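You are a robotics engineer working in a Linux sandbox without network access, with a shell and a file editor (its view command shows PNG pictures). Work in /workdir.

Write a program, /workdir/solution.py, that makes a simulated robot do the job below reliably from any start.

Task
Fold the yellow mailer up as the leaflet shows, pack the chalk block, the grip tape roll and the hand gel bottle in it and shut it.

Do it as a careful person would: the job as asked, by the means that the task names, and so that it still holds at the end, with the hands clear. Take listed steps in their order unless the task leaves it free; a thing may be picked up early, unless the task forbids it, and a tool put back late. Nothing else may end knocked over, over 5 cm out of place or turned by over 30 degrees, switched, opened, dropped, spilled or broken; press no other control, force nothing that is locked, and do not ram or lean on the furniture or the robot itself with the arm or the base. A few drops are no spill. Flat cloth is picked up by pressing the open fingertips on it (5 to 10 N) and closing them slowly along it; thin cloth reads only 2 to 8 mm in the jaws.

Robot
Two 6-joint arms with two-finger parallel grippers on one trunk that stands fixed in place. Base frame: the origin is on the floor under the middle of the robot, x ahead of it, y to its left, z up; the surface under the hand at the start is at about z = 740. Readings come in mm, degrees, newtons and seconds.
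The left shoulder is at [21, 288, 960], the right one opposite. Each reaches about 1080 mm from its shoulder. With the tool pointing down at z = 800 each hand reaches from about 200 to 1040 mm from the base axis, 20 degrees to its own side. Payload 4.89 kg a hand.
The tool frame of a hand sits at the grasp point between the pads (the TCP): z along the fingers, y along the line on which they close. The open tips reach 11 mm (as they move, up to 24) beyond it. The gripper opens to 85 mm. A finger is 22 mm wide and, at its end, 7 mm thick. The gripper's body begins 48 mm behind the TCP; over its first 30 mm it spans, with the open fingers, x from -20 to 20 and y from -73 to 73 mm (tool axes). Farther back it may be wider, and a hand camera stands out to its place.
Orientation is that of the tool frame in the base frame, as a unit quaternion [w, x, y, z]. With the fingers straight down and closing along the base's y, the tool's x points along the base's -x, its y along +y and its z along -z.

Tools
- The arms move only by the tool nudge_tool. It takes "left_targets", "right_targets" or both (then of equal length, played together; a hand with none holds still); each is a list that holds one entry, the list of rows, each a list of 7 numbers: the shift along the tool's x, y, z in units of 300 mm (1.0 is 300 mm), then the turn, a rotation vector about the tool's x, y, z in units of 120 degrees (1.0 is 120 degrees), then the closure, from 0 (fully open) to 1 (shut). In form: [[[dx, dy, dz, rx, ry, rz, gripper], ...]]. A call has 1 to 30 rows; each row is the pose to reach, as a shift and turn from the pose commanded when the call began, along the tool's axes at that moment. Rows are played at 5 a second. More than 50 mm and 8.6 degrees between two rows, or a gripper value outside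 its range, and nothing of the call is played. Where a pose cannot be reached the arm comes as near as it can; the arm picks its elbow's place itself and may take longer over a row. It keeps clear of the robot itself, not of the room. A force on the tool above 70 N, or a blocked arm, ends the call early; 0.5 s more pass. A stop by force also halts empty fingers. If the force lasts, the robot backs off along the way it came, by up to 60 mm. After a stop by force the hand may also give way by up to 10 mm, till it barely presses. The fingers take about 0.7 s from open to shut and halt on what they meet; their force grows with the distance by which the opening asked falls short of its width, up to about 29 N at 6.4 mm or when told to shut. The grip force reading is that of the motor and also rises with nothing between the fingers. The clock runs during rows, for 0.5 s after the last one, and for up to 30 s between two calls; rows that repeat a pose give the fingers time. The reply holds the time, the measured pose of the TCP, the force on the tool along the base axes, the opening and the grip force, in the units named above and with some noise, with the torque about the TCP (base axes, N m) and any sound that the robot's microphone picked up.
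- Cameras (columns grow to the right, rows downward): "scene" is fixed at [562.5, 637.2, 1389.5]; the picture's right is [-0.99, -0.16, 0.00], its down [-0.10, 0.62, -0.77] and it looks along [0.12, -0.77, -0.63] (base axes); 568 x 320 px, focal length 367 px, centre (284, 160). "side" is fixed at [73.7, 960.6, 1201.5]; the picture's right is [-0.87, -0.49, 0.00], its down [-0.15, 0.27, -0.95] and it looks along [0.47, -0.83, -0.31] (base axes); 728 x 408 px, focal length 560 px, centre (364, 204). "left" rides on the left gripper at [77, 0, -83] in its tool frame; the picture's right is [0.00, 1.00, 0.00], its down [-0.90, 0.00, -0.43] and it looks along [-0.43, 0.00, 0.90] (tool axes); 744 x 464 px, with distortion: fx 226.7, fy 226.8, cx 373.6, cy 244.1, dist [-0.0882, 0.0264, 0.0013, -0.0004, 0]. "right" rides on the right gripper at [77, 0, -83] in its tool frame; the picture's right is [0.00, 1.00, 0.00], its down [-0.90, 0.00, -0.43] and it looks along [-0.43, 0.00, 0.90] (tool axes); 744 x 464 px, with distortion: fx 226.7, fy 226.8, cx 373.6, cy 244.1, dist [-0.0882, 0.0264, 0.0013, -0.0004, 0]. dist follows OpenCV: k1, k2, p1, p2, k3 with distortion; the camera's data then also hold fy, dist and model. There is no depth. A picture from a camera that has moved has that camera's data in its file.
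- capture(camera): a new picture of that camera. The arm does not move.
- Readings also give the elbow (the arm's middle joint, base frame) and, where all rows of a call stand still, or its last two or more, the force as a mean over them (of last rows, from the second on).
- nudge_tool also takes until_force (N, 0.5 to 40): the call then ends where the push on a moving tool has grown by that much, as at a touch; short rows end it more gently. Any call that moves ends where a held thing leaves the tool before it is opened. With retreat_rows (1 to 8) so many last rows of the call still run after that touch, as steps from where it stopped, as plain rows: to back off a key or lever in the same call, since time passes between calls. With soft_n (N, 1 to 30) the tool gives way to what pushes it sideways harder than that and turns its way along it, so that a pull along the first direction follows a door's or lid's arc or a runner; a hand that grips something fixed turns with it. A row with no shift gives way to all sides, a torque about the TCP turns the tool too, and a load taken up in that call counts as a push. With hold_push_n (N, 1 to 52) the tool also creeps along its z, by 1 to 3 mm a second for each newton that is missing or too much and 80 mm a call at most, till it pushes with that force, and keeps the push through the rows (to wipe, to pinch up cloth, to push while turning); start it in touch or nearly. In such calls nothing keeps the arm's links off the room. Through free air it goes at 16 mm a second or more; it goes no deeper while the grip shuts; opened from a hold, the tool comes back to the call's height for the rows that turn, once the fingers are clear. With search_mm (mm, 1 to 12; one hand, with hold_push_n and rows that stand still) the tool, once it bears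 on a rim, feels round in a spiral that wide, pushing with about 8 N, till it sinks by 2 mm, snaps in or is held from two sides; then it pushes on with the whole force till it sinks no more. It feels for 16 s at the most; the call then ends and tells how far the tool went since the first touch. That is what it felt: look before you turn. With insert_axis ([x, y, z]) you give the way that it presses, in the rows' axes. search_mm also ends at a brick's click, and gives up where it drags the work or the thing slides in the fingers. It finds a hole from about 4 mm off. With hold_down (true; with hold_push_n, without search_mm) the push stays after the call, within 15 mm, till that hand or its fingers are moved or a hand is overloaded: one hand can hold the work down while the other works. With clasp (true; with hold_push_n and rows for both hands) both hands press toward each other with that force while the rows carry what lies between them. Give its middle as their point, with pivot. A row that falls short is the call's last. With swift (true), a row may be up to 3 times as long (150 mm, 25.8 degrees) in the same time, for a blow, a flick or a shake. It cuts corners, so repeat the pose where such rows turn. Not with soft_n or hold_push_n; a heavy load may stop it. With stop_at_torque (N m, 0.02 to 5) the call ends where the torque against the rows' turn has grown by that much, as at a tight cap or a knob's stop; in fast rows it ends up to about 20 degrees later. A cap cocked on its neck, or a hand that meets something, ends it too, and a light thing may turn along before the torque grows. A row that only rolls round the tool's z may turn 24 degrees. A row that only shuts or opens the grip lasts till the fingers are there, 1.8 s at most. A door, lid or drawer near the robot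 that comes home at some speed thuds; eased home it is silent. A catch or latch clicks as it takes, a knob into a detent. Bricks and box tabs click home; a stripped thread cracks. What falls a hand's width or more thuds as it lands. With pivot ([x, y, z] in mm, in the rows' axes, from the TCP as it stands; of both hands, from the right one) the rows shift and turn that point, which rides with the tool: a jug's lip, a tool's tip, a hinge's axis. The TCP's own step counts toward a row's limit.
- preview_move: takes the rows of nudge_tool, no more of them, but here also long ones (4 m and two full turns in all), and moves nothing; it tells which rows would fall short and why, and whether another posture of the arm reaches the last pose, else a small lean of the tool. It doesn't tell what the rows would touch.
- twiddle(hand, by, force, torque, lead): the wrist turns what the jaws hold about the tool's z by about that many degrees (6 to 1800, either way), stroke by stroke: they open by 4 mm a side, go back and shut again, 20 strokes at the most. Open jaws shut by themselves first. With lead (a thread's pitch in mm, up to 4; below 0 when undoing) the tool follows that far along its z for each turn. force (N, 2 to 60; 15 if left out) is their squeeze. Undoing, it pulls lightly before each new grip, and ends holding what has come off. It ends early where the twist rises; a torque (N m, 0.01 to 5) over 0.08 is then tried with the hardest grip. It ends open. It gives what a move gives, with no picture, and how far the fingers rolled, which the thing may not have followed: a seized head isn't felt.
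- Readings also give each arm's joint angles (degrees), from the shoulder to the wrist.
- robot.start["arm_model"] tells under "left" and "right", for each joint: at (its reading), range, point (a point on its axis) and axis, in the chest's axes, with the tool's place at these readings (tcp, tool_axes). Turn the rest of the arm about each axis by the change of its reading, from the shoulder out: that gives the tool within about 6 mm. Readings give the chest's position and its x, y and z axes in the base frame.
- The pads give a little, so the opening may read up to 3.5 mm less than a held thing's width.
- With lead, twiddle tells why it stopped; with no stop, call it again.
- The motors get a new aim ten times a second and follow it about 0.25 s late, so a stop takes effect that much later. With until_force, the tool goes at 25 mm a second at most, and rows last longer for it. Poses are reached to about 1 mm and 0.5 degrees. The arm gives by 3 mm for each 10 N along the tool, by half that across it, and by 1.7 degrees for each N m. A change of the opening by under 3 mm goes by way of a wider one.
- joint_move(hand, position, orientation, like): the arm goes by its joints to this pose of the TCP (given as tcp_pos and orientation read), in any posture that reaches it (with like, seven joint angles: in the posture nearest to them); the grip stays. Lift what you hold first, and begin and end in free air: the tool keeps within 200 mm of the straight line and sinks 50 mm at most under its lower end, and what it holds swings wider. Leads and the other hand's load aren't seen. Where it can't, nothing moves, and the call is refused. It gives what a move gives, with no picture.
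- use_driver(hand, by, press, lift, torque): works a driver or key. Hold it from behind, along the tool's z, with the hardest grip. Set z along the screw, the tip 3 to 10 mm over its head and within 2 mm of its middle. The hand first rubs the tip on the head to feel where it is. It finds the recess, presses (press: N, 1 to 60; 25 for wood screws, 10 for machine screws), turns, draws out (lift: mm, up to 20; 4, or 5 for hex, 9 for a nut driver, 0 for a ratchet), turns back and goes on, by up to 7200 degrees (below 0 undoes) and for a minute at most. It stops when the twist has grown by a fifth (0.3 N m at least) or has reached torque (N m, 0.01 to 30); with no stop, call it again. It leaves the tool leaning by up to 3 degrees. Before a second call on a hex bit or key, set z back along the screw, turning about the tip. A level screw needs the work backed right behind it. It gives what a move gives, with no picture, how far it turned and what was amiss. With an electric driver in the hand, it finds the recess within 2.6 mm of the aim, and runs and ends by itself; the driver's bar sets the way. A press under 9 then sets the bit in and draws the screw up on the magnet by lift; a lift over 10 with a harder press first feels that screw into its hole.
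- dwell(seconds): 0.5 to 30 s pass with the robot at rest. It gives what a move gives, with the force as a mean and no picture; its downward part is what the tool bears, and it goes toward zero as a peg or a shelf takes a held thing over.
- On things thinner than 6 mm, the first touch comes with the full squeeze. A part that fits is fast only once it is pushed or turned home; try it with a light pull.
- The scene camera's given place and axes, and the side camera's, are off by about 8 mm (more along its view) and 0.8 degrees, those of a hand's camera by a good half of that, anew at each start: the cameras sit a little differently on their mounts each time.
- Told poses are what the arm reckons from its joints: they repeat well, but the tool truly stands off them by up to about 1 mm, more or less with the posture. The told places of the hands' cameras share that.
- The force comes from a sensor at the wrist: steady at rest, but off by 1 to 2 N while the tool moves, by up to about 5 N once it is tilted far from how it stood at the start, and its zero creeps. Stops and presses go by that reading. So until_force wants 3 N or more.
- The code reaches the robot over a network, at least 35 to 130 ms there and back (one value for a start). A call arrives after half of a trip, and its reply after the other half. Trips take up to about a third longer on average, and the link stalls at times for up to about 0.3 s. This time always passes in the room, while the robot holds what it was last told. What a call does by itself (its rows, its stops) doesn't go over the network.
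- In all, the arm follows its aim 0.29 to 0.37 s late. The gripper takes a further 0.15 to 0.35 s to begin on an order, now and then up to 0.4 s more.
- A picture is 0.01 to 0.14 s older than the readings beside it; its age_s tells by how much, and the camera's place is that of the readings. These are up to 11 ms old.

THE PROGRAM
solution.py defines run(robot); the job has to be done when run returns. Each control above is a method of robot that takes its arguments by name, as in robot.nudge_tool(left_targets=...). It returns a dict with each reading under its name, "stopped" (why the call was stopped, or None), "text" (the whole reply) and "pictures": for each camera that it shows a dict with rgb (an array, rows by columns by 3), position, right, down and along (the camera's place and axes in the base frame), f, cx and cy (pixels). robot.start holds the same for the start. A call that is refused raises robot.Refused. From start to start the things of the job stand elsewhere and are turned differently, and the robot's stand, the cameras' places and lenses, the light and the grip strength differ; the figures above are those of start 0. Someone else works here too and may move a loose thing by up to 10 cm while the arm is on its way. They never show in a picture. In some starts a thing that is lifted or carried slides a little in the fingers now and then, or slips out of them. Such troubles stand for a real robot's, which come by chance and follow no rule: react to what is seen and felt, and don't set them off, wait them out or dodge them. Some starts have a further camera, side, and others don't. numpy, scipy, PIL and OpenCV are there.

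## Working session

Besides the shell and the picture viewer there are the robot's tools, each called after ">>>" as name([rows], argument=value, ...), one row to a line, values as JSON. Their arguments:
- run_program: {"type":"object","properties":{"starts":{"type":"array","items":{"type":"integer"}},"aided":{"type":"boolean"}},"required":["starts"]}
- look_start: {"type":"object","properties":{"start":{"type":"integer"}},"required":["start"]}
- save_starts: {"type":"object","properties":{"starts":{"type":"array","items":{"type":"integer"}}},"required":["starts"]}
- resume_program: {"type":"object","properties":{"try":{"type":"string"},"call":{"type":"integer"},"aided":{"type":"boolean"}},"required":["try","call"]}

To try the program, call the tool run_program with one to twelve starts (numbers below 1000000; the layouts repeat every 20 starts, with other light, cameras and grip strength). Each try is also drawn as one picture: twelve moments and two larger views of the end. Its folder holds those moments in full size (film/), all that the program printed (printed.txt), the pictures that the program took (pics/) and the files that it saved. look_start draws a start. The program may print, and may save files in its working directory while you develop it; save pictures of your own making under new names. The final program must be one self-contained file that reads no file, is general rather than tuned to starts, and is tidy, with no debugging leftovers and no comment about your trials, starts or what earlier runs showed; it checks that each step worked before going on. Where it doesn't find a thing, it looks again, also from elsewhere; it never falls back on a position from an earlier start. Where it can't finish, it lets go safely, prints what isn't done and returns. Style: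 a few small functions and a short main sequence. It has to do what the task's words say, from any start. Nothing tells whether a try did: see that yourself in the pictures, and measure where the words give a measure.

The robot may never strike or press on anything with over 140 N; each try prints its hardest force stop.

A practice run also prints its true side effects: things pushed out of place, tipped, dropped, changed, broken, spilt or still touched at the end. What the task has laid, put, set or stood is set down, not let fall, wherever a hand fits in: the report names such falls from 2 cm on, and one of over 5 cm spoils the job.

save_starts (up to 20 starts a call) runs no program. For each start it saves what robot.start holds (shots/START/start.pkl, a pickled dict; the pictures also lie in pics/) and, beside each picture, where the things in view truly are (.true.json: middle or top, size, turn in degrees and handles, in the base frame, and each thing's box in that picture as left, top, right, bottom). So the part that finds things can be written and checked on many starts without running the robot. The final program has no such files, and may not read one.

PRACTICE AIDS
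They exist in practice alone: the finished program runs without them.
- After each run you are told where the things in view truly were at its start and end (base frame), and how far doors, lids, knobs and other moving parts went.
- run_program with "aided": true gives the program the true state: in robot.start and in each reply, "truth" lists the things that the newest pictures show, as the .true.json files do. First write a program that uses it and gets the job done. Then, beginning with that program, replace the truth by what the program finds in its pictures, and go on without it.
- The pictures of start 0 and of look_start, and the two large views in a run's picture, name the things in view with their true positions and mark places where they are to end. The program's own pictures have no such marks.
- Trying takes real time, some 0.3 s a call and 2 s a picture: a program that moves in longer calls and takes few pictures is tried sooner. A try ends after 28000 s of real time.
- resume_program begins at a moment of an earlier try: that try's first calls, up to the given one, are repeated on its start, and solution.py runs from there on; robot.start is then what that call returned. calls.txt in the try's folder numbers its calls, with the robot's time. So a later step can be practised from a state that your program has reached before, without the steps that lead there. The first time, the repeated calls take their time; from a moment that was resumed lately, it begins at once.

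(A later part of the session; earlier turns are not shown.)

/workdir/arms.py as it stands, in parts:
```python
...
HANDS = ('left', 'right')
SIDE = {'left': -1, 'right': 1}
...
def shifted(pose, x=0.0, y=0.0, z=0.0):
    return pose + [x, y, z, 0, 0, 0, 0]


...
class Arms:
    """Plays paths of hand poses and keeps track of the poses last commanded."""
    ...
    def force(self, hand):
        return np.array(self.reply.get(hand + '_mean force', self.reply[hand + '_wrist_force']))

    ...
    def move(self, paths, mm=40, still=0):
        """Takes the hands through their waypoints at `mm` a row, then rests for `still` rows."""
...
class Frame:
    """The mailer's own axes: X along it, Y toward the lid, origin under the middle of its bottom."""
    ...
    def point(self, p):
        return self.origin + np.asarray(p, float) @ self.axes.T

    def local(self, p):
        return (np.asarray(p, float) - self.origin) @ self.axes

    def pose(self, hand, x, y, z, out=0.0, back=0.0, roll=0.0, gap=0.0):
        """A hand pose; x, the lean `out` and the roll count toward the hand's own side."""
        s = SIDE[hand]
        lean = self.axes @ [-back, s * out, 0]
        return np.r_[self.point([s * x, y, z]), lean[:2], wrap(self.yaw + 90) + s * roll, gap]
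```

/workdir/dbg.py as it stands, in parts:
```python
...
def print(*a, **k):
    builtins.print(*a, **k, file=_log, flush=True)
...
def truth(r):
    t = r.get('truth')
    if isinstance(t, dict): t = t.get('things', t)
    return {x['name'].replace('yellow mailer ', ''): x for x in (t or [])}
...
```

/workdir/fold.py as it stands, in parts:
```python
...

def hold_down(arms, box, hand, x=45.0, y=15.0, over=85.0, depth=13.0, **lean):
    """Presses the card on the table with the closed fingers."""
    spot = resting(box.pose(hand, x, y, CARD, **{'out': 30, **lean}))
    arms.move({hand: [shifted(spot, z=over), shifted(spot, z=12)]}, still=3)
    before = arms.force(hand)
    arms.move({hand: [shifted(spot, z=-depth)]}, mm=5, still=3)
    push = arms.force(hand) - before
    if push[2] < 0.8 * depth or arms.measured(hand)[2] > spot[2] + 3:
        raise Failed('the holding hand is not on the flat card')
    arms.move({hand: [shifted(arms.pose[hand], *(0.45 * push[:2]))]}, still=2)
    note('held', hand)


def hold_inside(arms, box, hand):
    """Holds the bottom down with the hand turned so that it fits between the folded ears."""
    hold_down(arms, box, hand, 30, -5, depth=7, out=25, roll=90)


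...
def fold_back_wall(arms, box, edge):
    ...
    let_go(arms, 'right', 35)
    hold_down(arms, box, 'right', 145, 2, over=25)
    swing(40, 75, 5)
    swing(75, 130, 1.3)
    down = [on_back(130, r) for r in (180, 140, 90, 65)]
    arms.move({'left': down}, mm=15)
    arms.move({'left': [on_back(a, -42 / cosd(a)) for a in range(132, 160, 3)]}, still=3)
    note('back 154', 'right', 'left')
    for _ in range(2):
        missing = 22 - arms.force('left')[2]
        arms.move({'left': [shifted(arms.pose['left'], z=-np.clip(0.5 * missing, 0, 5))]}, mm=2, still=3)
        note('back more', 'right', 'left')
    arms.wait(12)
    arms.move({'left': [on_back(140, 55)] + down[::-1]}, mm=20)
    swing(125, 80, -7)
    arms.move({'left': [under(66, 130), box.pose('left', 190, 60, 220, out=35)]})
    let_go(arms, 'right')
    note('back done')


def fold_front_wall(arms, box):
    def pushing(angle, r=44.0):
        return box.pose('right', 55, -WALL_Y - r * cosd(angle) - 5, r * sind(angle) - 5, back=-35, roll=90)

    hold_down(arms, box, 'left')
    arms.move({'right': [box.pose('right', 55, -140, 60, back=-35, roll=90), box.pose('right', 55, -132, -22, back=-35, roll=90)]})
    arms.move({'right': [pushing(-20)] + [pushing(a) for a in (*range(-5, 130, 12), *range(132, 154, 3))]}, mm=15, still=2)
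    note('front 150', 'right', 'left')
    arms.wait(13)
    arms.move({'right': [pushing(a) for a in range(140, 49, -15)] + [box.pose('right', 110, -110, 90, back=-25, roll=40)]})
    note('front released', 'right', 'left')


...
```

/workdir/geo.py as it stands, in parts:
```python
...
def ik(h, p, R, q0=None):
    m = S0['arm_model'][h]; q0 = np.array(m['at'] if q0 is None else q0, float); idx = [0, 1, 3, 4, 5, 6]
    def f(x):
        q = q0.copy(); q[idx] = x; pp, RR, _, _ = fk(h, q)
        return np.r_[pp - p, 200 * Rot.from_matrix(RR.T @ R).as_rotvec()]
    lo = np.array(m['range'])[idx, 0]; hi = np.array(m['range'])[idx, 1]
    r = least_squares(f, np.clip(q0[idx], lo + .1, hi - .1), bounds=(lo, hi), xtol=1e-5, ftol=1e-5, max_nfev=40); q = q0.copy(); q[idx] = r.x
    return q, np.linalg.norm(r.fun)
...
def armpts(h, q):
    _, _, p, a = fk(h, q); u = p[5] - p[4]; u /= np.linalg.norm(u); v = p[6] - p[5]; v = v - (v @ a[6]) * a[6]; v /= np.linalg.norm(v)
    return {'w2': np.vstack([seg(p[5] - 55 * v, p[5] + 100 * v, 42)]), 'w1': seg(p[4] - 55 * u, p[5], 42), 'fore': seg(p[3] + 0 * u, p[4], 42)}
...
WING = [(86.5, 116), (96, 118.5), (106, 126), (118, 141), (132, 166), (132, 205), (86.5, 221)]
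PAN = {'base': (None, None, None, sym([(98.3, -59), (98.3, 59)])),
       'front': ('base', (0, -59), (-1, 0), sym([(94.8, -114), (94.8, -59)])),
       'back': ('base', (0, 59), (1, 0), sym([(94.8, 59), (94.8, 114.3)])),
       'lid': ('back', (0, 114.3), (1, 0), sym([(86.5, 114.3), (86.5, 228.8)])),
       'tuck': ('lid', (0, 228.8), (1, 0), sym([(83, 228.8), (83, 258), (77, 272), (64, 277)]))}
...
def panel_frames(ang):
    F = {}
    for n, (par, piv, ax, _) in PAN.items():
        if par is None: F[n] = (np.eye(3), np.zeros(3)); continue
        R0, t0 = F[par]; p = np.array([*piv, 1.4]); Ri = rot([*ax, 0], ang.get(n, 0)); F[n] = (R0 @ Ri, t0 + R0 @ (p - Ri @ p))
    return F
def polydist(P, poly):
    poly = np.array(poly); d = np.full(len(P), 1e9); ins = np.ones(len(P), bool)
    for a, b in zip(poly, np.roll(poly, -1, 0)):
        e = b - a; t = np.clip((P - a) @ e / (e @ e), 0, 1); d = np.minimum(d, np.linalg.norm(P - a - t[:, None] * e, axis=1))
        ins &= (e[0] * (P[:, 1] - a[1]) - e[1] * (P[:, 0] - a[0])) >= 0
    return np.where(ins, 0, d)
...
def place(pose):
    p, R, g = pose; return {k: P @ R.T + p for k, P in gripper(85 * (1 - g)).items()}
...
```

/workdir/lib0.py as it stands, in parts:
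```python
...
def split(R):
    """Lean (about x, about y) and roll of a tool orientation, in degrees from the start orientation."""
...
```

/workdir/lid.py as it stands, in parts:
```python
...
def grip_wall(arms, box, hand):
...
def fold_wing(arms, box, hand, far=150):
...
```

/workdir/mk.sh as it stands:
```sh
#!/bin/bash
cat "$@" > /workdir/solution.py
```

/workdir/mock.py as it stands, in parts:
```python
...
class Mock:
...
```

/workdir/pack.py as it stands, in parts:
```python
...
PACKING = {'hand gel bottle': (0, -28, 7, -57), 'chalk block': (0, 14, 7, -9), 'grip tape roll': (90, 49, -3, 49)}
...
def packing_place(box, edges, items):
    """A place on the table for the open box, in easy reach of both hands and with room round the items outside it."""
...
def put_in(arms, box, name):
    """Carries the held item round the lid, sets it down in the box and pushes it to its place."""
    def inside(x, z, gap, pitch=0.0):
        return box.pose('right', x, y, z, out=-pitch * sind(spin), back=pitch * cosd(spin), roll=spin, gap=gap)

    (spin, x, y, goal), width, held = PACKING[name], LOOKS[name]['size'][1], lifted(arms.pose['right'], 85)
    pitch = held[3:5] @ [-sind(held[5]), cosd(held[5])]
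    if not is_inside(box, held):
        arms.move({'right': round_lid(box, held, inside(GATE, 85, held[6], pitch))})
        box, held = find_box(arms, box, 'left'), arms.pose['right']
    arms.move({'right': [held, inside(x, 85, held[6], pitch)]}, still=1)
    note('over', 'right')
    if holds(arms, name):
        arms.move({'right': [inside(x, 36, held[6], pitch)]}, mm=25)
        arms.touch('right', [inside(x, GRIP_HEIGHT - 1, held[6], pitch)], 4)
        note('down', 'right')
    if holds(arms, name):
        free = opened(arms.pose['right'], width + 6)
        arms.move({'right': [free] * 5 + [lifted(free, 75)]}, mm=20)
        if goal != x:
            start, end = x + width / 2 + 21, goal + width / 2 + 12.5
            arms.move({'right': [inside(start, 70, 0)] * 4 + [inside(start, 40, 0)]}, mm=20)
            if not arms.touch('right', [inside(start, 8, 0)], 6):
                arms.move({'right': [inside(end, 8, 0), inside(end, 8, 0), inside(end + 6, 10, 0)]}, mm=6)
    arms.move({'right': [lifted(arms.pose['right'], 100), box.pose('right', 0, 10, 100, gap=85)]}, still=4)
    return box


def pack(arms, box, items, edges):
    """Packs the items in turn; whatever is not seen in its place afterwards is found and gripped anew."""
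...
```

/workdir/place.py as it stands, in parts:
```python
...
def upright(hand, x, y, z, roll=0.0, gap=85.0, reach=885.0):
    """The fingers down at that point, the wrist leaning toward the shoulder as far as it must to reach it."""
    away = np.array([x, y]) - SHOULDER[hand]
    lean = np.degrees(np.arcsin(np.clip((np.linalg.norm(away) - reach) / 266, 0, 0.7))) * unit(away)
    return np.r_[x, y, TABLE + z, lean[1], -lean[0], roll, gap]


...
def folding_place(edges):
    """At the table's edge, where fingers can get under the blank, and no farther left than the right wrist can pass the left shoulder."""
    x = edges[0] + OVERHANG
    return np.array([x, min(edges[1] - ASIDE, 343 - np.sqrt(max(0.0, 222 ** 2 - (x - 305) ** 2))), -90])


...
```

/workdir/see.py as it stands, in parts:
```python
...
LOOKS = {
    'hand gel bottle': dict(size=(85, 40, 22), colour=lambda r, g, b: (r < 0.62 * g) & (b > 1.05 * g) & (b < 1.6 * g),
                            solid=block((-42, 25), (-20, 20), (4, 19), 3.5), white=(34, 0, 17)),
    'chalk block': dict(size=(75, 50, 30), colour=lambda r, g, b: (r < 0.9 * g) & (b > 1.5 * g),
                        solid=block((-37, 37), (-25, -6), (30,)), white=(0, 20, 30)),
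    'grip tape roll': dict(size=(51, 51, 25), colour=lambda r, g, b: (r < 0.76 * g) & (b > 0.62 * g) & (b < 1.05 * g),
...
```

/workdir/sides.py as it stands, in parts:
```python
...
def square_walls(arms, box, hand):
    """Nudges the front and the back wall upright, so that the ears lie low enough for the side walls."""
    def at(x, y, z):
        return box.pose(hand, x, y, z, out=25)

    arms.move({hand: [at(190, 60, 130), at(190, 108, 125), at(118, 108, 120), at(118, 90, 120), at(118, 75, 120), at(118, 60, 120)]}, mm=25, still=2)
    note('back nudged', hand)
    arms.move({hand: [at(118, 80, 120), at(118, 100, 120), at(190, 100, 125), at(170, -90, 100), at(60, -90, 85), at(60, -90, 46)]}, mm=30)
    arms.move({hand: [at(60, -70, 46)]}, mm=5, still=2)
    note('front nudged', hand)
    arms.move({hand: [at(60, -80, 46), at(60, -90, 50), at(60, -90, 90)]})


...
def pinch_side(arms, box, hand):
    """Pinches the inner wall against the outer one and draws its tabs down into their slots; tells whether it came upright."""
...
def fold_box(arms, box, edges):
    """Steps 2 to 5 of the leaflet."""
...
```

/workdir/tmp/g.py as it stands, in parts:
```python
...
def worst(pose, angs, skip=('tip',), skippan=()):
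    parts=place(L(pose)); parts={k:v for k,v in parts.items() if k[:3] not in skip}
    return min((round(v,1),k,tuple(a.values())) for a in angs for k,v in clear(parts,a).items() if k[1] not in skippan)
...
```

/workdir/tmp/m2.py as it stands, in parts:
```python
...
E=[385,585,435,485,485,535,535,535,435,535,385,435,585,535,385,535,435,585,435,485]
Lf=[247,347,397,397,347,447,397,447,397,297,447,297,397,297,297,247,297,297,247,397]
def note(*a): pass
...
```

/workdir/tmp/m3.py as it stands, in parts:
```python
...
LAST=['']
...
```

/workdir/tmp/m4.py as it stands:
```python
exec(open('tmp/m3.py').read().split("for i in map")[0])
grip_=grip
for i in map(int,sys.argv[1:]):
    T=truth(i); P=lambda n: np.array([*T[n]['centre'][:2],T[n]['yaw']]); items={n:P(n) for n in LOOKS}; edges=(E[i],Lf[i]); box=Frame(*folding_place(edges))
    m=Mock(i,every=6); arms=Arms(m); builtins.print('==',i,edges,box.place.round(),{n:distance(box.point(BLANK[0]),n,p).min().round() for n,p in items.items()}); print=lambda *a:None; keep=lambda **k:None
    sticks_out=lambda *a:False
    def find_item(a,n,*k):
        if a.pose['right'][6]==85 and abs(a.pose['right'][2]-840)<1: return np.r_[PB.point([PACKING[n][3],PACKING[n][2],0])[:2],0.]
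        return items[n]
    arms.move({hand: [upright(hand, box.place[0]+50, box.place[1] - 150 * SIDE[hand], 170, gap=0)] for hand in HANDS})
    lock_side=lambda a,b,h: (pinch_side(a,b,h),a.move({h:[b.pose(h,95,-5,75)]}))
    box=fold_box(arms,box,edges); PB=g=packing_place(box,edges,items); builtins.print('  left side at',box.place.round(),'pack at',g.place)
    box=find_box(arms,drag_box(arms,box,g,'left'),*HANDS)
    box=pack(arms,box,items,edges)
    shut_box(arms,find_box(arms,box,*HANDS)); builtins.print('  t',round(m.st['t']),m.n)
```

```bash
cd /workdir; tail -n +71 geo.py; cat mock.py; cat tmp/m3.py
```

```text
    PAN['bear' + n] = ('back', (s * 94.8, 0), (0, -s), f(EAR))
    PAN['outer' + n] = ('base', (s * 98.3, 0), (0, -s), f([(98.3, -60.5), (153.3, -60.5), (153.3, 60.5), (98.3, 60.5)]))
    PAN['top' + n] = ('outer' + n, (s * 153.3, 0), (0, -s), f([(153.3, -57), (160, -57), (160, 57), (153.3, 57)]))
    PAN['inner' + n] = ('top' + n, (s * 160, 0), (0, -s), f([(160, -57), (214, -54), (214, 54), (160, 57)]))
    PAN['wing' + n] = ('lid', (s * 86.5, 0), (0, -s), f(WING))
def panel_frames(ang):
    F = {}
    for n, (par, piv, ax, _) in PAN.items():
        if par is None: F[n] = (np.eye(3), np.zeros(3)); continue
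        R0, t0 = F[par]; p = np.array([*piv, 1.4]); Ri = rot([*ax, 0], ang.get(n, 0)); F[n] = (R0 @ Ri, t0 + R0 @ (p - Ri @ p))
    return F
def polydist(P, poly):
    poly = np.array(poly); d = np.full(len(P), 1e9); ins = np.ones(len(P), bool)
    for a, b in zip(poly, np.roll(poly, -1, 0)):
        e = b - a; t = np.clip((P - a) @ e / (e @ e), 0, 1); d = np.minimum(d, np.linalg.norm(P - a - t[:, None] * e, axis=1))
        ins &= (e[0] * (P[:, 1] - a[1]) - e[1] * (P[:, 0] - a[0])) >= 0
    return np.where(ins, 0, d)
def clear(parts, ang):
    out = {}
    for n, (R, t) in panel_frames(ang).items():
        for k, P in parts.items():
            Q = (P - t) @ R; out[k, n] = np.hypot(polydist(Q[:, :2], PAN[n][3]), np.maximum(0, abs(Q[:, 2] - 1.4) - 1.4)).min()
    return out
def place(pose):
    p, R, g = pose; return {k: P @ R.T + p for k, P in gripper(85 * (1 - g)).items()}
def check(steps, centre=(560, 120), yaw=-90, lim=8, draw=None, arm=True, view=(-60, 25)):
    """steps: list of (tag, {hand: pose in the mailer frame}, angles)"""
    M = rot([0, 0, 1], yaw); O = np.array([*centre, 740.]); q = {'left': None, 'right': None}; tiles = []
    for tag, hands, ang in steps:
        line = str(tag); allp = {}
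        for h, pose in hands.items():
            parts = place(pose)
            if arm:
                q[h], err = ik(h, O + M @ pose[0], M @ pose[1], q[h])
                parts.update({k: (P - O) @ M for k, P in armpts(h, q[h]).items()})
                line += ' | %s q%s%s' % (h[0], q[h][[3, 4, 5, 6]].round().astype(int), ' UNREACH %.0f' % err if err > 1 else '')
            else: line += ' | ' + h[0]
            allp[h] = parts
            c = clear(parts, ang); line += ''.join(' %s/%s:%.0f' % (k + (v,)) for k, v in c.items() if v < (lim if k[0][:3] != 'tip' else 3))
            line += ''.join(' %s/z:%.0f' % (k, P[:, 2].min()) for k, P in parts.items() if k[:3] != 'tip' and P[:, 2].min() < (35 if k[:4] == 'link' else 55))
        if len(allp) == 2:
            best = min((cKDTree(a).query(b)[0].min(), ka, kb) for ka, a in allp['left'].items() for kb, b in allp['right'].items())
            line += ' || hands %.0f %s %s' % best
        print(line)
        if draw: tiles.append(render(allp, ang, str(tag), view))
    if draw:
        while len(tiles) % 4: tiles.append(tiles[0] * 0)
        cv2.imwrite(draw, np.vstack([np.hstack(tiles[i:i + 4]) for i in range(0, len(tiles), 4)]))
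def render(allp, ang, tag, view, s=0.9):
    az, el = np.radians(view); d = np.array([np.cos(az) * np.cos(el), np.sin(az) * np.cos(el), np.sin(el)]); r = np.array([-np.sin(az), np.cos(az), 0]); u = np.cross(d, r)
    im = np.full((360, 440, 3), 255, np.uint8); pr = lambda P: np.stack([220 + s * P @ r, 280 - s * P @ u], -1)
    for n, (R, t) in panel_frames(ang).items():
        P = np.array([(x, y, 1.4) for x, y in PAN[n][3]]) @ R.T + t; cv2.polylines(im, [pr(P).astype(np.int32)], True, (0, 140, 220), 1, cv2.LINE_AA)
    for h, parts in allp.items():
        for k, P in parts.items():
            uv = pr(P).astype(int); m = (uv[:, 0] >= 0) & (uv[:, 0] < 440) & (uv[:, 1] >= 0) & (uv[:, 1] < 360)
            im[uv[m, 1], uv[m, 0]] = (0, 150, 0) if k == 'cam' else ((200, 0, 0) if h == 'left' else (0, 0, 200))
    cv2.putText(im, tag, (5, 15), 0, .5, (0, 0, 0)); return im
"""offline robot: records rows, checks IK and hand-hand distance"""
import sys, numpy as np, pickle
from geo import *
class Mock:
    class Refused(Exception): pass
    def __init__(s, start=18, every=3):
        s.start = dict(pickle.load(open(f'/workdir/shots/{start}/start.pkl', 'rb'))); s.st = dict(s.start); s.n = 0; s.every = every
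        s.p = {}; s.R = {}; s.q = {}; s.g = {}; s.rows = []
        for h in ('left', 'right'):
            w, x, y, z = s.st[h + '_orientation']; s.p[h] = np.array(s.st[h + '_tcp_pos']); s.R[h] = Rot.from_quat([x, y, z, w]).as_matrix(); s.q[h] = np.array(s.st[h + '_joint angles']); s.g[h] = 0
    def nudge_tool(s, **kw):
        s.n += 1; T = {h: kw[h + '_targets'][0] for h in ('left', 'right') if h + '_targets' in kw}
        p0 = dict(s.p); R0 = dict(s.R); N = len(list(T.values())[0]); worst = {}
        for i in range(N):
            for h, rows in T.items():
                r = np.array(rows[i]); p = p0[h] + R0[h] @ r[:3] * 300; R = R0[h] @ Rot.from_rotvec(np.radians(r[3:6] * 120)).as_matrix()
                if np.linalg.norm(p - s.p[h]) > 50 or np.degrees(Rot.from_matrix(s.R[h].T @ R).magnitude()) > 8.6: print('#%d row %d too long' % (s.n, i), np.linalg.norm(p - s.p[h]))
                s.p[h], s.R[h], s.g[h] = p, R, r[6]
            if i % s.every == 0 or i == N - 1:
                pts = {}
                for h in ('left', 'right'):
                    if h in T:
                        s.q[h], e = ik(h, s.p[h], s.R[h], s.q[h])
                        if e > 1: worst[h] = max(worst.get(h, (0,)), (round(e), i, tuple(s.q[h].round())))
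                    pts[h] = place((s.p[h], s.R[h], s.g[h])); pts[h].update(armpts(h, s.q[h]))
                d = cKDTree(np.vstack(list(pts['left'].values()))[::3]).query(np.vstack(list(pts['right'].values()))[::3])[0].min()
                if d < 35: worst['hands'] = min(worst.get('hands', (99,)), (round(d), i))
                for h in T:
                    w = s.p[h] - 242 * s.R[h][:, 2]
                    if np.hypot(*w[:2]) < 230 or s.q[h][3] > 150: worst[h + ' near'] = (w.round().tolist(), round(s.q[h][3]))
        if worst: print('#%d' % s.n, worst)
        s.st['t'] += N / 5 + 0.7
        for h in ('left', 'right'):
            x, y, z, w = Rot.from_matrix(s.R[h]).as_quat(); s.st.update({h + '_tcp_pos': s.p[h].tolist(), h + '_orientation': [w, x, y, z], h + '_grip_width': 85 * (1 - s.g[h])})
            s.st[h + '_wrist_force'] = [0, 0, 3. * max(0, 752 - (s.p[h] + 23.8 * s.R[h][:, 2])[2])]
        s.st['text'] = ''; return dict(s.st)
    def dwell(s, seconds): s.st['t'] += seconds; return dict(s.st)
    def capture(s, camera): return {'text': ''}
import sys; sys.path.insert(0,'/workdir')
exec(open('tmp/m2.py').read().split("if __name__")[0]+''.join(open(f).read() for f in ('fold.py','sides.py','pack.py','lid.py')))
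import builtins
def note(t,*a): LAST[0]=t
LAST=['']
def seen(*a): pass
def G_item(n): return None
Arms.touch=lambda s,h,p,f: not s.play({h:steps(s.pose[h],p,20)})
relocate=lambda arms,box,shape,*hands: (arms.move({hand: [beside(box, hand)] for hand in hands}, still=2), (box,[0,0]))[1]
card_at=lambda *a: False
fit_outline=lambda v,s,p,c=(): (p,np.zeros((999,3)))
class NoFail(Exception): pass
import re as _re
src=''.join(open(f).read() for f in ('fold.py','sides.py','pack.py','lid.py')); src=_re.sub(r'raise Failed\(.*\)','pass',src).replace('def relocate','def _rel').replace('def card_at','def _lf').replace('def holds','def _h'); exec(src)
holds=lambda *a: True
import mock
mock.print=lambda *a: builtins.print('     after',LAST[0],*a)
for i in map(int,sys.argv[1:]):
    T=truth(i); P=lambda n: np.array([*T[n]['centre'][:2],T[n]['yaw']]); items={n:P(n) for n in LOOKS}; box=Frame(E[i]+20,Lf[i]-214,-90.); edges=(E[i],Lf[i])
    find_item=lambda a,n,*k: items[n]
    m=Mock(i,every=6); arms=Arms(m); builtins.print('==',i,edges); print=lambda *a:None
    arms.move({hand: [upright(hand, box.place[0]+50, box.place[1] - 150 * SIDE[hand], 170, gap=0)] for hand in HANDS})
    push_square(arms,Frame(box.place[0]-10,*box.place[1:]),E[i]); box=fold_box(arms,box,edges); g=packing_place(box,edges,items); builtins.print('  left side at',box.place.round(),'pack at',g.place)
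    box=find_box(arms,drag_box(arms,box,g,'left'))
    for n in PACKING: pack_item(arms,box,n,items[n],edges)
    shut_box(arms,find_box(arms,box)); builtins.print('  t',round(m.st['t']),m.n)
```

```bash
cd /workdir; cat > tmp/m5.py <<'E'
# clearance of both hands/arms to the upright lid: m5.py LAYOUT BACKANGLE
import sys
ANG=float(sys.argv.pop())
exec(open('tmp/m3.py').read().split("for i in map")[0])
import geo
i=int(sys.argv[1]); CUR=[None]; WING={}
rel0=relocate
def relocate(arms,box,shape,*hands): CUR[0]=box; return rel0(arms,box,shape,*hands)
fb0=find_box
def find_box(arms,box,*h): CUR[0]=box; return fb0(arms,box,*h)
class M2(Mock):
    def nudge_tool(s,**kw):
        T={h:kw[h+'_targets'][0] for h in HANDS if h+'_targets' in kw}; p0=dict(s.p); R0=dict(s.R); q=dict(s.q); worst={}
        if CUR[0] is not None:
            F=geo.panel_frames({'back':ANG,**WING}); b=CUR[0]
            for h,rows in T.items():
                for k,r in enumerate(rows):
                    if k and r==rows[k-1]: continue
                    r=np.array(r); p=p0[h]+R0[h]@r[:3]*300; R=R0[h]@Rot_.from_rotvec(np.radians(r[3:6]*120)).as_matrix()
                    q[h],_=geo.ik(h,p,R,q[h]); parts=geo.place((p,R,r[6])); parts.update(geo.armpts(h,q[h]))
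                    for pn,P in parts.items():
                        L=b.local(P)
                        for n in ('lid','tuck','wingR','wingL'):
                            Rn,t=F[n]; Q=(L-t)@Rn; d=np.hypot(geo.polydist(Q[:,:2],geo.PAN[n][3]),np.maximum(0,abs(Q[:,2]-1.4)-1.4)).min()
                            if d<10: worst[h]=min(worst.get(h,(99,)),(round(d,1),pn,n,k,b.local(p+23*R[:,2]).round().tolist()))
        if worst: builtins.print('after',LAST[0],'#%d'%(s.n+1),worst)
        return Mock.nudge_tool(s,**kw)
Rot_=geo.Rot; mock.print=lambda *a:None
T=truth(i); P=lambda n: np.array([*T[n]['centre'][:2],T[n]['yaw']]); items={n:P(n) for n in LOOKS}; edges=(E[i],Lf[i]); box=Frame(*folding_place(edges))
m=M2(i,every=30); arms=Arms(m); print=lambda *a:None; keep=lambda **k:None
def find_item(a,n,*k):
    if a.pose['right'][6]==85 and abs(a.pose['right'][2]-840)<1: return np.r_[PB.point([PACKING[n][3],PACKING[n][2],0])[:2],0.]
    return items[n]
arms.move({hand: [upright(hand, box.place[0]+50, box.place[1] - 150 * SIDE[hand], 170, gap=0)] for hand in HANDS})
lock_side=lambda a,b,h: (pinch_side(a,b,h),a.move({h:[b.pose(h,95,10,72),b.pose(h,95,10,58),b.pose(h,95,-5,75)]}))
db0=drag_box
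def drag_box(a,b,g,h):
    a.move({h:[b.pose(h,95,-5,75,gap=30),b.pose(h,95,-5,30,gap=30)]}); CUR[0]=None; r=db0(a,b,g,h); CUR[0]=g; return r
box=fold_box(arms,box,edges); PB=g=packing_place(box,edges,items)
box=find_box(arms,drag_box(arms,box,g,'left'),*HANDS)
box=pack(arms,box,items,edges)
box=find_box(arms,box,*HANDS); grip_wall(arms,box,'left'); LAST[0]='WINGS'; fold_wing(arms,box,'right')
E
time python3 tmp/m5.py 5 93 2>&1 | sed 's/np.float64//g' | cut -c1-200
```

```text
after back done #28 {'left': ((0.0), 'body', 'tuck', 3, [-45.0, 15.0, 92.0])}
after back done #29 {'left': ((0.0), 'body', 'wingL', 0, [-45.0, 15.0, 14.0])}
after back done #30 {'left': ((0.0), 'body', 'wingL', 0, [-45.0, 15.0, -6.0])}
after ear #38 {'right': ((6.3), 'body', 'wingR', 15, [117.0, 24.0, 17.0])}
after ear #40 {'right': ((7.1), 'body', 'wingR', 4, [118.0, 24.0, 17.0])}
after ear #42 {'left': ((0.0), 'body', 'tuck', 3, [-45.0, 15.0, 70.0])}
after ear #44 {'right': ((0.0), 'link-', 'lid', 10, [51.0, -7.0, 98.0])}
after ear #45 {'right': ((0.0), 'link-', 'lid', 0, [30.0, -5.0, 15.0])}
after ear #46 {'right': ((0.0), 'link-', 'lid', 0, [30.0, -5.0, 1.0])}
after ear #51 {'left': ((6.3), 'body', 'wingL', 15, [-117.0, 24.0, 17.0])}
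after ear #53 {'left': ((7.1), 'body', 'wingL', 4, [-118.0, 24.0, 17.0])}
after ear #55 {'right': ((0.0), 'link-', 'lid', 0, [30.0, -5.0, 8.0])}
after ear #56 {'right': ((0.0), 'link-', 'lid', 0, [41.0, -6.0, 103.0])}
after ear #57 {'left': ((0.0), 'link+', 'lid', 10, [-51.0, -7.0, 98.0])}
after ear #58 {'left': ((0.0), 'link+', 'lid', 0, [-30.0, -5.0, 15.0])}
after ear #59 {'left': ((0.0), 'link+', 'lid', 0, [-30.0, -5.0, 1.0])}
after held #61 {'right': ((0.0), 'tip+', 'wingR', 11, [118.0, 60.0, 121.0])}
after astride #70 {'left': ((0.0), 'link+', 'lid', 0, [-30.0, -5.0, 8.0])}
after slid #76 {'right': ((1.5), 'body', 'tuck', 1, [95.0, 10.0, 59.0])}
after slid #77 {'left': ((0.0), 'link+', 'lid', 0, [-41.0, -6.0, 103.0])}
after dragged #82 {'right': ((0.0), 'body', 'tuck', 7, [55.0, -5.0, 104.0])}
after dragged #83 {'right': ((0.0), 'link-', 'lid', 0, [30.0, -5.0, 15.0])}
after dragged #84 {'right': ((0.0), 'link-', 'lid', 0, [30.0, -5.0, 1.0])}
after astride #90 {'right': ((0.0), 'link-', 'lid', 0, [30.0, -5.0, 8.0])}
after slid #96 {'left': ((1.5), 'body', 'tuck', 1, [-95.0, 10.0, 59.0])}
after slid #97 {'right': ((0.0), 'link-', 'lid', 0, [41.0, -6.0, 103.0])}
after gripped #108 {'right': ((7.3), 'body', 'tuck', 6, [43.0, 7.0, 85.0])}
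after over #109 {'right': ((5.4), 'wrist', 'tuck', 1, [-28.0, 7.0, 36.0])}
after over #110 {'right': ((6.2), 'wrist', 'tuck', 0, [-28.0, 7.0, 20.0])}
after down #111 {'right': ((5.3), 'wrist', 'tuck', 6, [-28.0, 7.0, 37.0])}
after down #112 {'right': ((0.0), 'wrist', 'tuck', 7, [13.0, 7.0, 41.0])}
after down #113 {'right': ((0.0), 'wrist', 'tuck', 0, [13.0, 7.0, 25.0])}
after down #114 {'right': ((0.0), 'wrist', 'tuck', 0, [8.0, 7.0, 9.0])}
after down #115 {'right': ((0.0), 'wrist', 'tuck', 0, [-18.0, 7.0, 41.0])}
after down #116 {'right': ((4.3), 'body', 'tuck', 0, [0.0, 10.0, 98.0])}
after gripped #121 {'right': ((1.6), 'body', 'tuck', 6, [48.0, 7.0, 84.0])}
after over #122 {'right': ((0.0), 'wrist', 'tuck', 1, [14.0, 7.0, 35.0])}
after over #123 {'right': ((0.0), 'wrist', 'tuck', 0, [14.0, 7.0, 18.0])}
after down #124 {'right': ((0.0), 'wrist', 'tuck', 0, [14.0, 7.0, -0.0])}
after down #125 {'right': ((0.0), 'wrist', 'tuck', 7, [60.0, 7.0, 41.0])}
after down #126 {'right': ((0.0), 'wrist', 'tuck', 0, [60.0, 7.0, 25.0])}
after down #127 {'right': ((0.0), 'wrist', 'tuck', 0, [55.0, 7.0, 9.0])}
after down #128 {'right': ((0.0), 'wrist', 'tuck', 0, [35.0, 7.0, 41.0])}
after down #129 {'right': ((4.3), 'body', 'tuck', 0, [0.0, 10.0, 98.0])}
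after gripped #134 {'right': ((0.0), 'link-', 'lid', 5, [83.0, -3.0, 84.0])}
after over #135 {'right': ((0.0), 'link-', 'lid', 0, [49.0, -3.0, 59.0])}
after over #136 {'right': ((0.0), 'link-', 'lid', 0, [49.0, -3.0, 18.0])}
after down #137 {'right': ((0.0), 'link-', 'lid', 0, [49.0, -3.0, -1.0])}
after down #138 {'right': ((0.0), 'body', 'tuck', 2, [41.0, -1.0, 95.0])}
after down #139 {'right': ((4.2), 'body', 'tuck', 0, [0.0, 10.0, 118.0])}
after WINGS #143 {'right': ((0.0), 'tip+', 'lid', 18, [62.0, 43.0, 112.0])}
after WINGS #144 {'right': ((0.0), 'tip+', 'lid', 0, [62.0, 43.0, 112.0])}
after wing #145 {'right': ((0.0), 'tip+', 'wingR', 6, [122.0, 43.0, 110.0])}
real	0m32.689s
user	0m32.699s
sys	0m0.097s
```

```bash
cd /workdir; python3 - <<'E'
s=open('fold.py').read()
s=s.replace("hold_down(arms, box, hand, 30, -5, depth=7, out=25, roll=90)","hold_down(arms, box, hand, 30, -5, depth=7, out=25, back=-6, roll=90)")
s=s.replace("    hold_down(arms, box, 'left')\n","    hold_down(arms, box, 'left', 45, 16, back=-12)\n")
s=s.replace("def hold_down(arms, box, hand, x=45.0, y=15.0, over=85.0","def hold_down(arms, box, hand, x, y, over=85.0")
s=s.replace('''    for _ in range(2):
        missing = 22 - arms.force('left')[2]
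        arms.move({'left': [shifted(arms.pose['left'], z=-np.clip(0.5 * missing, 0, 5))]}, mm=2, still=3)
        note('back more', 'right', 'left')
''','''    missing = 20 - arms.force('left')[2]
    arms.move({'left': [shifted(arms.pose['left'], z=-np.clip(0.8 * missing, 0, 7))]}, mm=2, still=3)
    note('back more', 'right', 'left')
''')
open('fold.py','w').write(s)
s=open('sides.py').read()
s=s.replace("at(118, 90, 120), at(118, 75, 120), at(118, 60, 120)]}","at(118, 90, 120), at(118, 80, 120), at(118, 72, 120)]}").replace("arms.move({hand: [at(118, 80, 120), at(118, 100, 120)","arms.move({hand: [at(118, 85, 120), at(118, 100, 120)")
open('sides.py','w').write(s)
s=open('pack.py').read()
s=s.replace('''    def inside(x, z, gap, pitch=0.0):
        return box.pose('right', x, y, z, out''','''    def inside(x, z, gap, pitch=0.0):
        return box.pose('right', x, y - np.interp(z, [40, 80], [0, 9]), z, out''')
s=s.replace("box.pose('right', 0, 10, 100, gap=85)","box.pose('right', 0, 3, 100, gap=85)")
open('pack.py','w').write(s)
E
sed -i 's/^T=truth(i); P=/LATE=89\nT=truth(i); P=/; s/^def find_box(arms,box,\*h): CUR\[0\]=box;/def find_box(arms,box,*h): globals().update(ANG=min(ANG,89)); CUR[0]=box;/' tmp/m5.py; python3 tmp/m5.py 5 92 2>&1 | sed 's/np.float64//g' | cut -c1-200;  python3 tmp/m4.py 10 0 2>&1 | grep -v "right near" | tail -22
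```

```text
after ear #37 {'right': ((8.1), 'body', 'wingR', 15, [117.0, 24.0, 17.0])}
after ear #39 {'right': ((8.4), 'body', 'wingR', 4, [118.0, 24.0, 17.0])}
after ear #43 {'right': ((2.4), 'link-', 'tuck', 11, [41.0, -6.0, 96.0])}
after ear #44 {'right': ((6.0), 'link-', 'lid', 0, [30.0, -5.0, 16.0])}
after ear #45 {'right': ((6.5), 'link-', 'lid', 0, [30.0, -5.0, 2.0])}
after ear #50 {'left': ((8.1), 'body', 'wingL', 15, [-117.0, 24.0, 17.0])}
after ear #52 {'left': ((8.4), 'body', 'wingL', 4, [-118.0, 24.0, 17.0])}
after ear #54 {'right': ((3.0), 'link-', 'tuck', 4, [30.0, -5.0, 101.0])}
after ear #55 {'right': ((2.1), 'link-', 'tuck', 0, [41.0, -6.0, 103.0])}
after ear #56 {'left': ((2.4), 'link+', 'tuck', 11, [-41.0, -6.0, 96.0])}
after ear #57 {'left': ((6.0), 'link+', 'lid', 0, [-30.0, -5.0, 16.0])}
after ear #58 {'left': ((6.5), 'link+', 'lid', 0, [-30.0, -5.0, 2.0])}
after held #60 {'right': ((4.6), 'tip-', 'wingR', 11, [118.0, 72.0, 121.0])}
after astride #69 {'left': ((3.0), 'link+', 'tuck', 4, [-30.0, -5.0, 101.0])}
after slid #75 {'right': ((4.9), 'body', 'tuck', 0, [95.0, 10.0, 73.0])}
after slid #76 {'left': ((2.1), 'link+', 'tuck', 0, [-41.0, -6.0, 103.0])}
after dragged #81 {'right': ((0.0), 'link-', 'tuck', 10, [40.0, -5.0, 98.0])}
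after dragged #82 {'right': ((6.0), 'link-', 'lid', 0, [30.0, -5.0, 16.0])}
after dragged #83 {'right': ((6.5), 'link-', 'lid', 0, [30.0, -5.0, 2.0])}
after astride #89 {'right': ((3.0), 'link-', 'tuck', 4, [30.0, -5.0, 101.0])}
after slid #95 {'left': ((4.9), 'body', 'tuck', 0, [-95.0, 10.0, 73.0])}
after slid #96 {'right': ((2.1), 'link-', 'tuck', 0, [41.0, -6.0, 103.0])}
after gripped #133 {'right': ((4.8), 'link-', 'tuck', 5, [83.0, -12.0, 84.0])}
after over #134 {'right': ((0.0), 'link-', 'lid', 0, [49.0, -8.0, 59.0])}
after over #135 {'right': ((0.0), 'link-', 'lid', 0, [49.0, -3.0, 18.0])}
after down #136 {'right': ((0.0), 'link-', 'lid', 0, [49.0, -3.0, -1.0])}
after down #137 {'right': ((0.0), 'link-', 'lid', 1, [45.0, -3.0, 96.0])}
after WINGS #142 {'right': ((0.0), 'tip+', 'wingR', 3, [124.0, 72.0, 108.0])}
after WINGS #143 {'right': ((5.4), 'tip-', 'lid', 0, [62.0, 43.0, 112.0])}
after wing #144 {'right': ((4.9), 'tip-', 'wingR', 6, [122.0, 43.0, 110.0])}
== 10 (385, 447) [405. 145. -90.] {'hand gel bottle': np.float64(90.0), 'chalk block': np.float64(67.0), 'grip tape roll': np.float64(166.0)}
     after back done #27 {'left near': ([368.0, 322.0, 985.0], 153)}
     after back done #28 {'left near': ([368.0, 322.0, 960.0], 153)}
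     after back done #29 {'left near': ([368.0, 322.0, 960.0], 153)}
     after ear #41 {'left near': ([368.0, 322.0, 967.0], 153)}
     after held #47 {'left near': ([366.0, 355.0, 1010.0], 153)}
     after ear #49 {'left near': ([372.0, 368.0, 1034.0], 151)}
     after ear #50 {'left near': ([373.0, 335.0, 999.0], 152)}
     after ear #52 {'left near': ([371.0, 295.0, 1006.0], 150)}
     after ear #57 {'left near': ([373.0, 287.0, 981.0], 150)}
     after ear #58 {'left near': ([373.0, 287.0, 981.0], 150)}
     after held #84 {'left near': ([185.0, 120.0, 921.0], 149)}
     after held #85 {'left near': ([213.0, 130.0, 992.0], 151)}
  left side at [405. -43. -90.] pack at [540 180 -90]
     after wing released #143 {'left near': ([349.0, 380.0, 1119.0], 151)}
  t 508 178
== 0 (385, 247) [405.  33. -90.] {'hand gel bottle': np.float64(165.0), 'chalk block': np.float64(101.0), 'grip tape roll': np.float64(46.0)}
     after held #84 {'left near': ([185.0, 120.0, 921.0], 149)}
     after held #85 {'left near': ([213.0, 130.0, 992.0], 151)}
  left side at [405. -43. -90.] pack at [560  20 -90]
  t 502 178
```

```bash
cd /workdir; sed -i 's/out=25, back=-6, roll=90/out=25, back=-8, roll=90/' fold.py; ./mk.sh $(cat parts.txt) dbg.py main.py
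```

```text
(no output)
```

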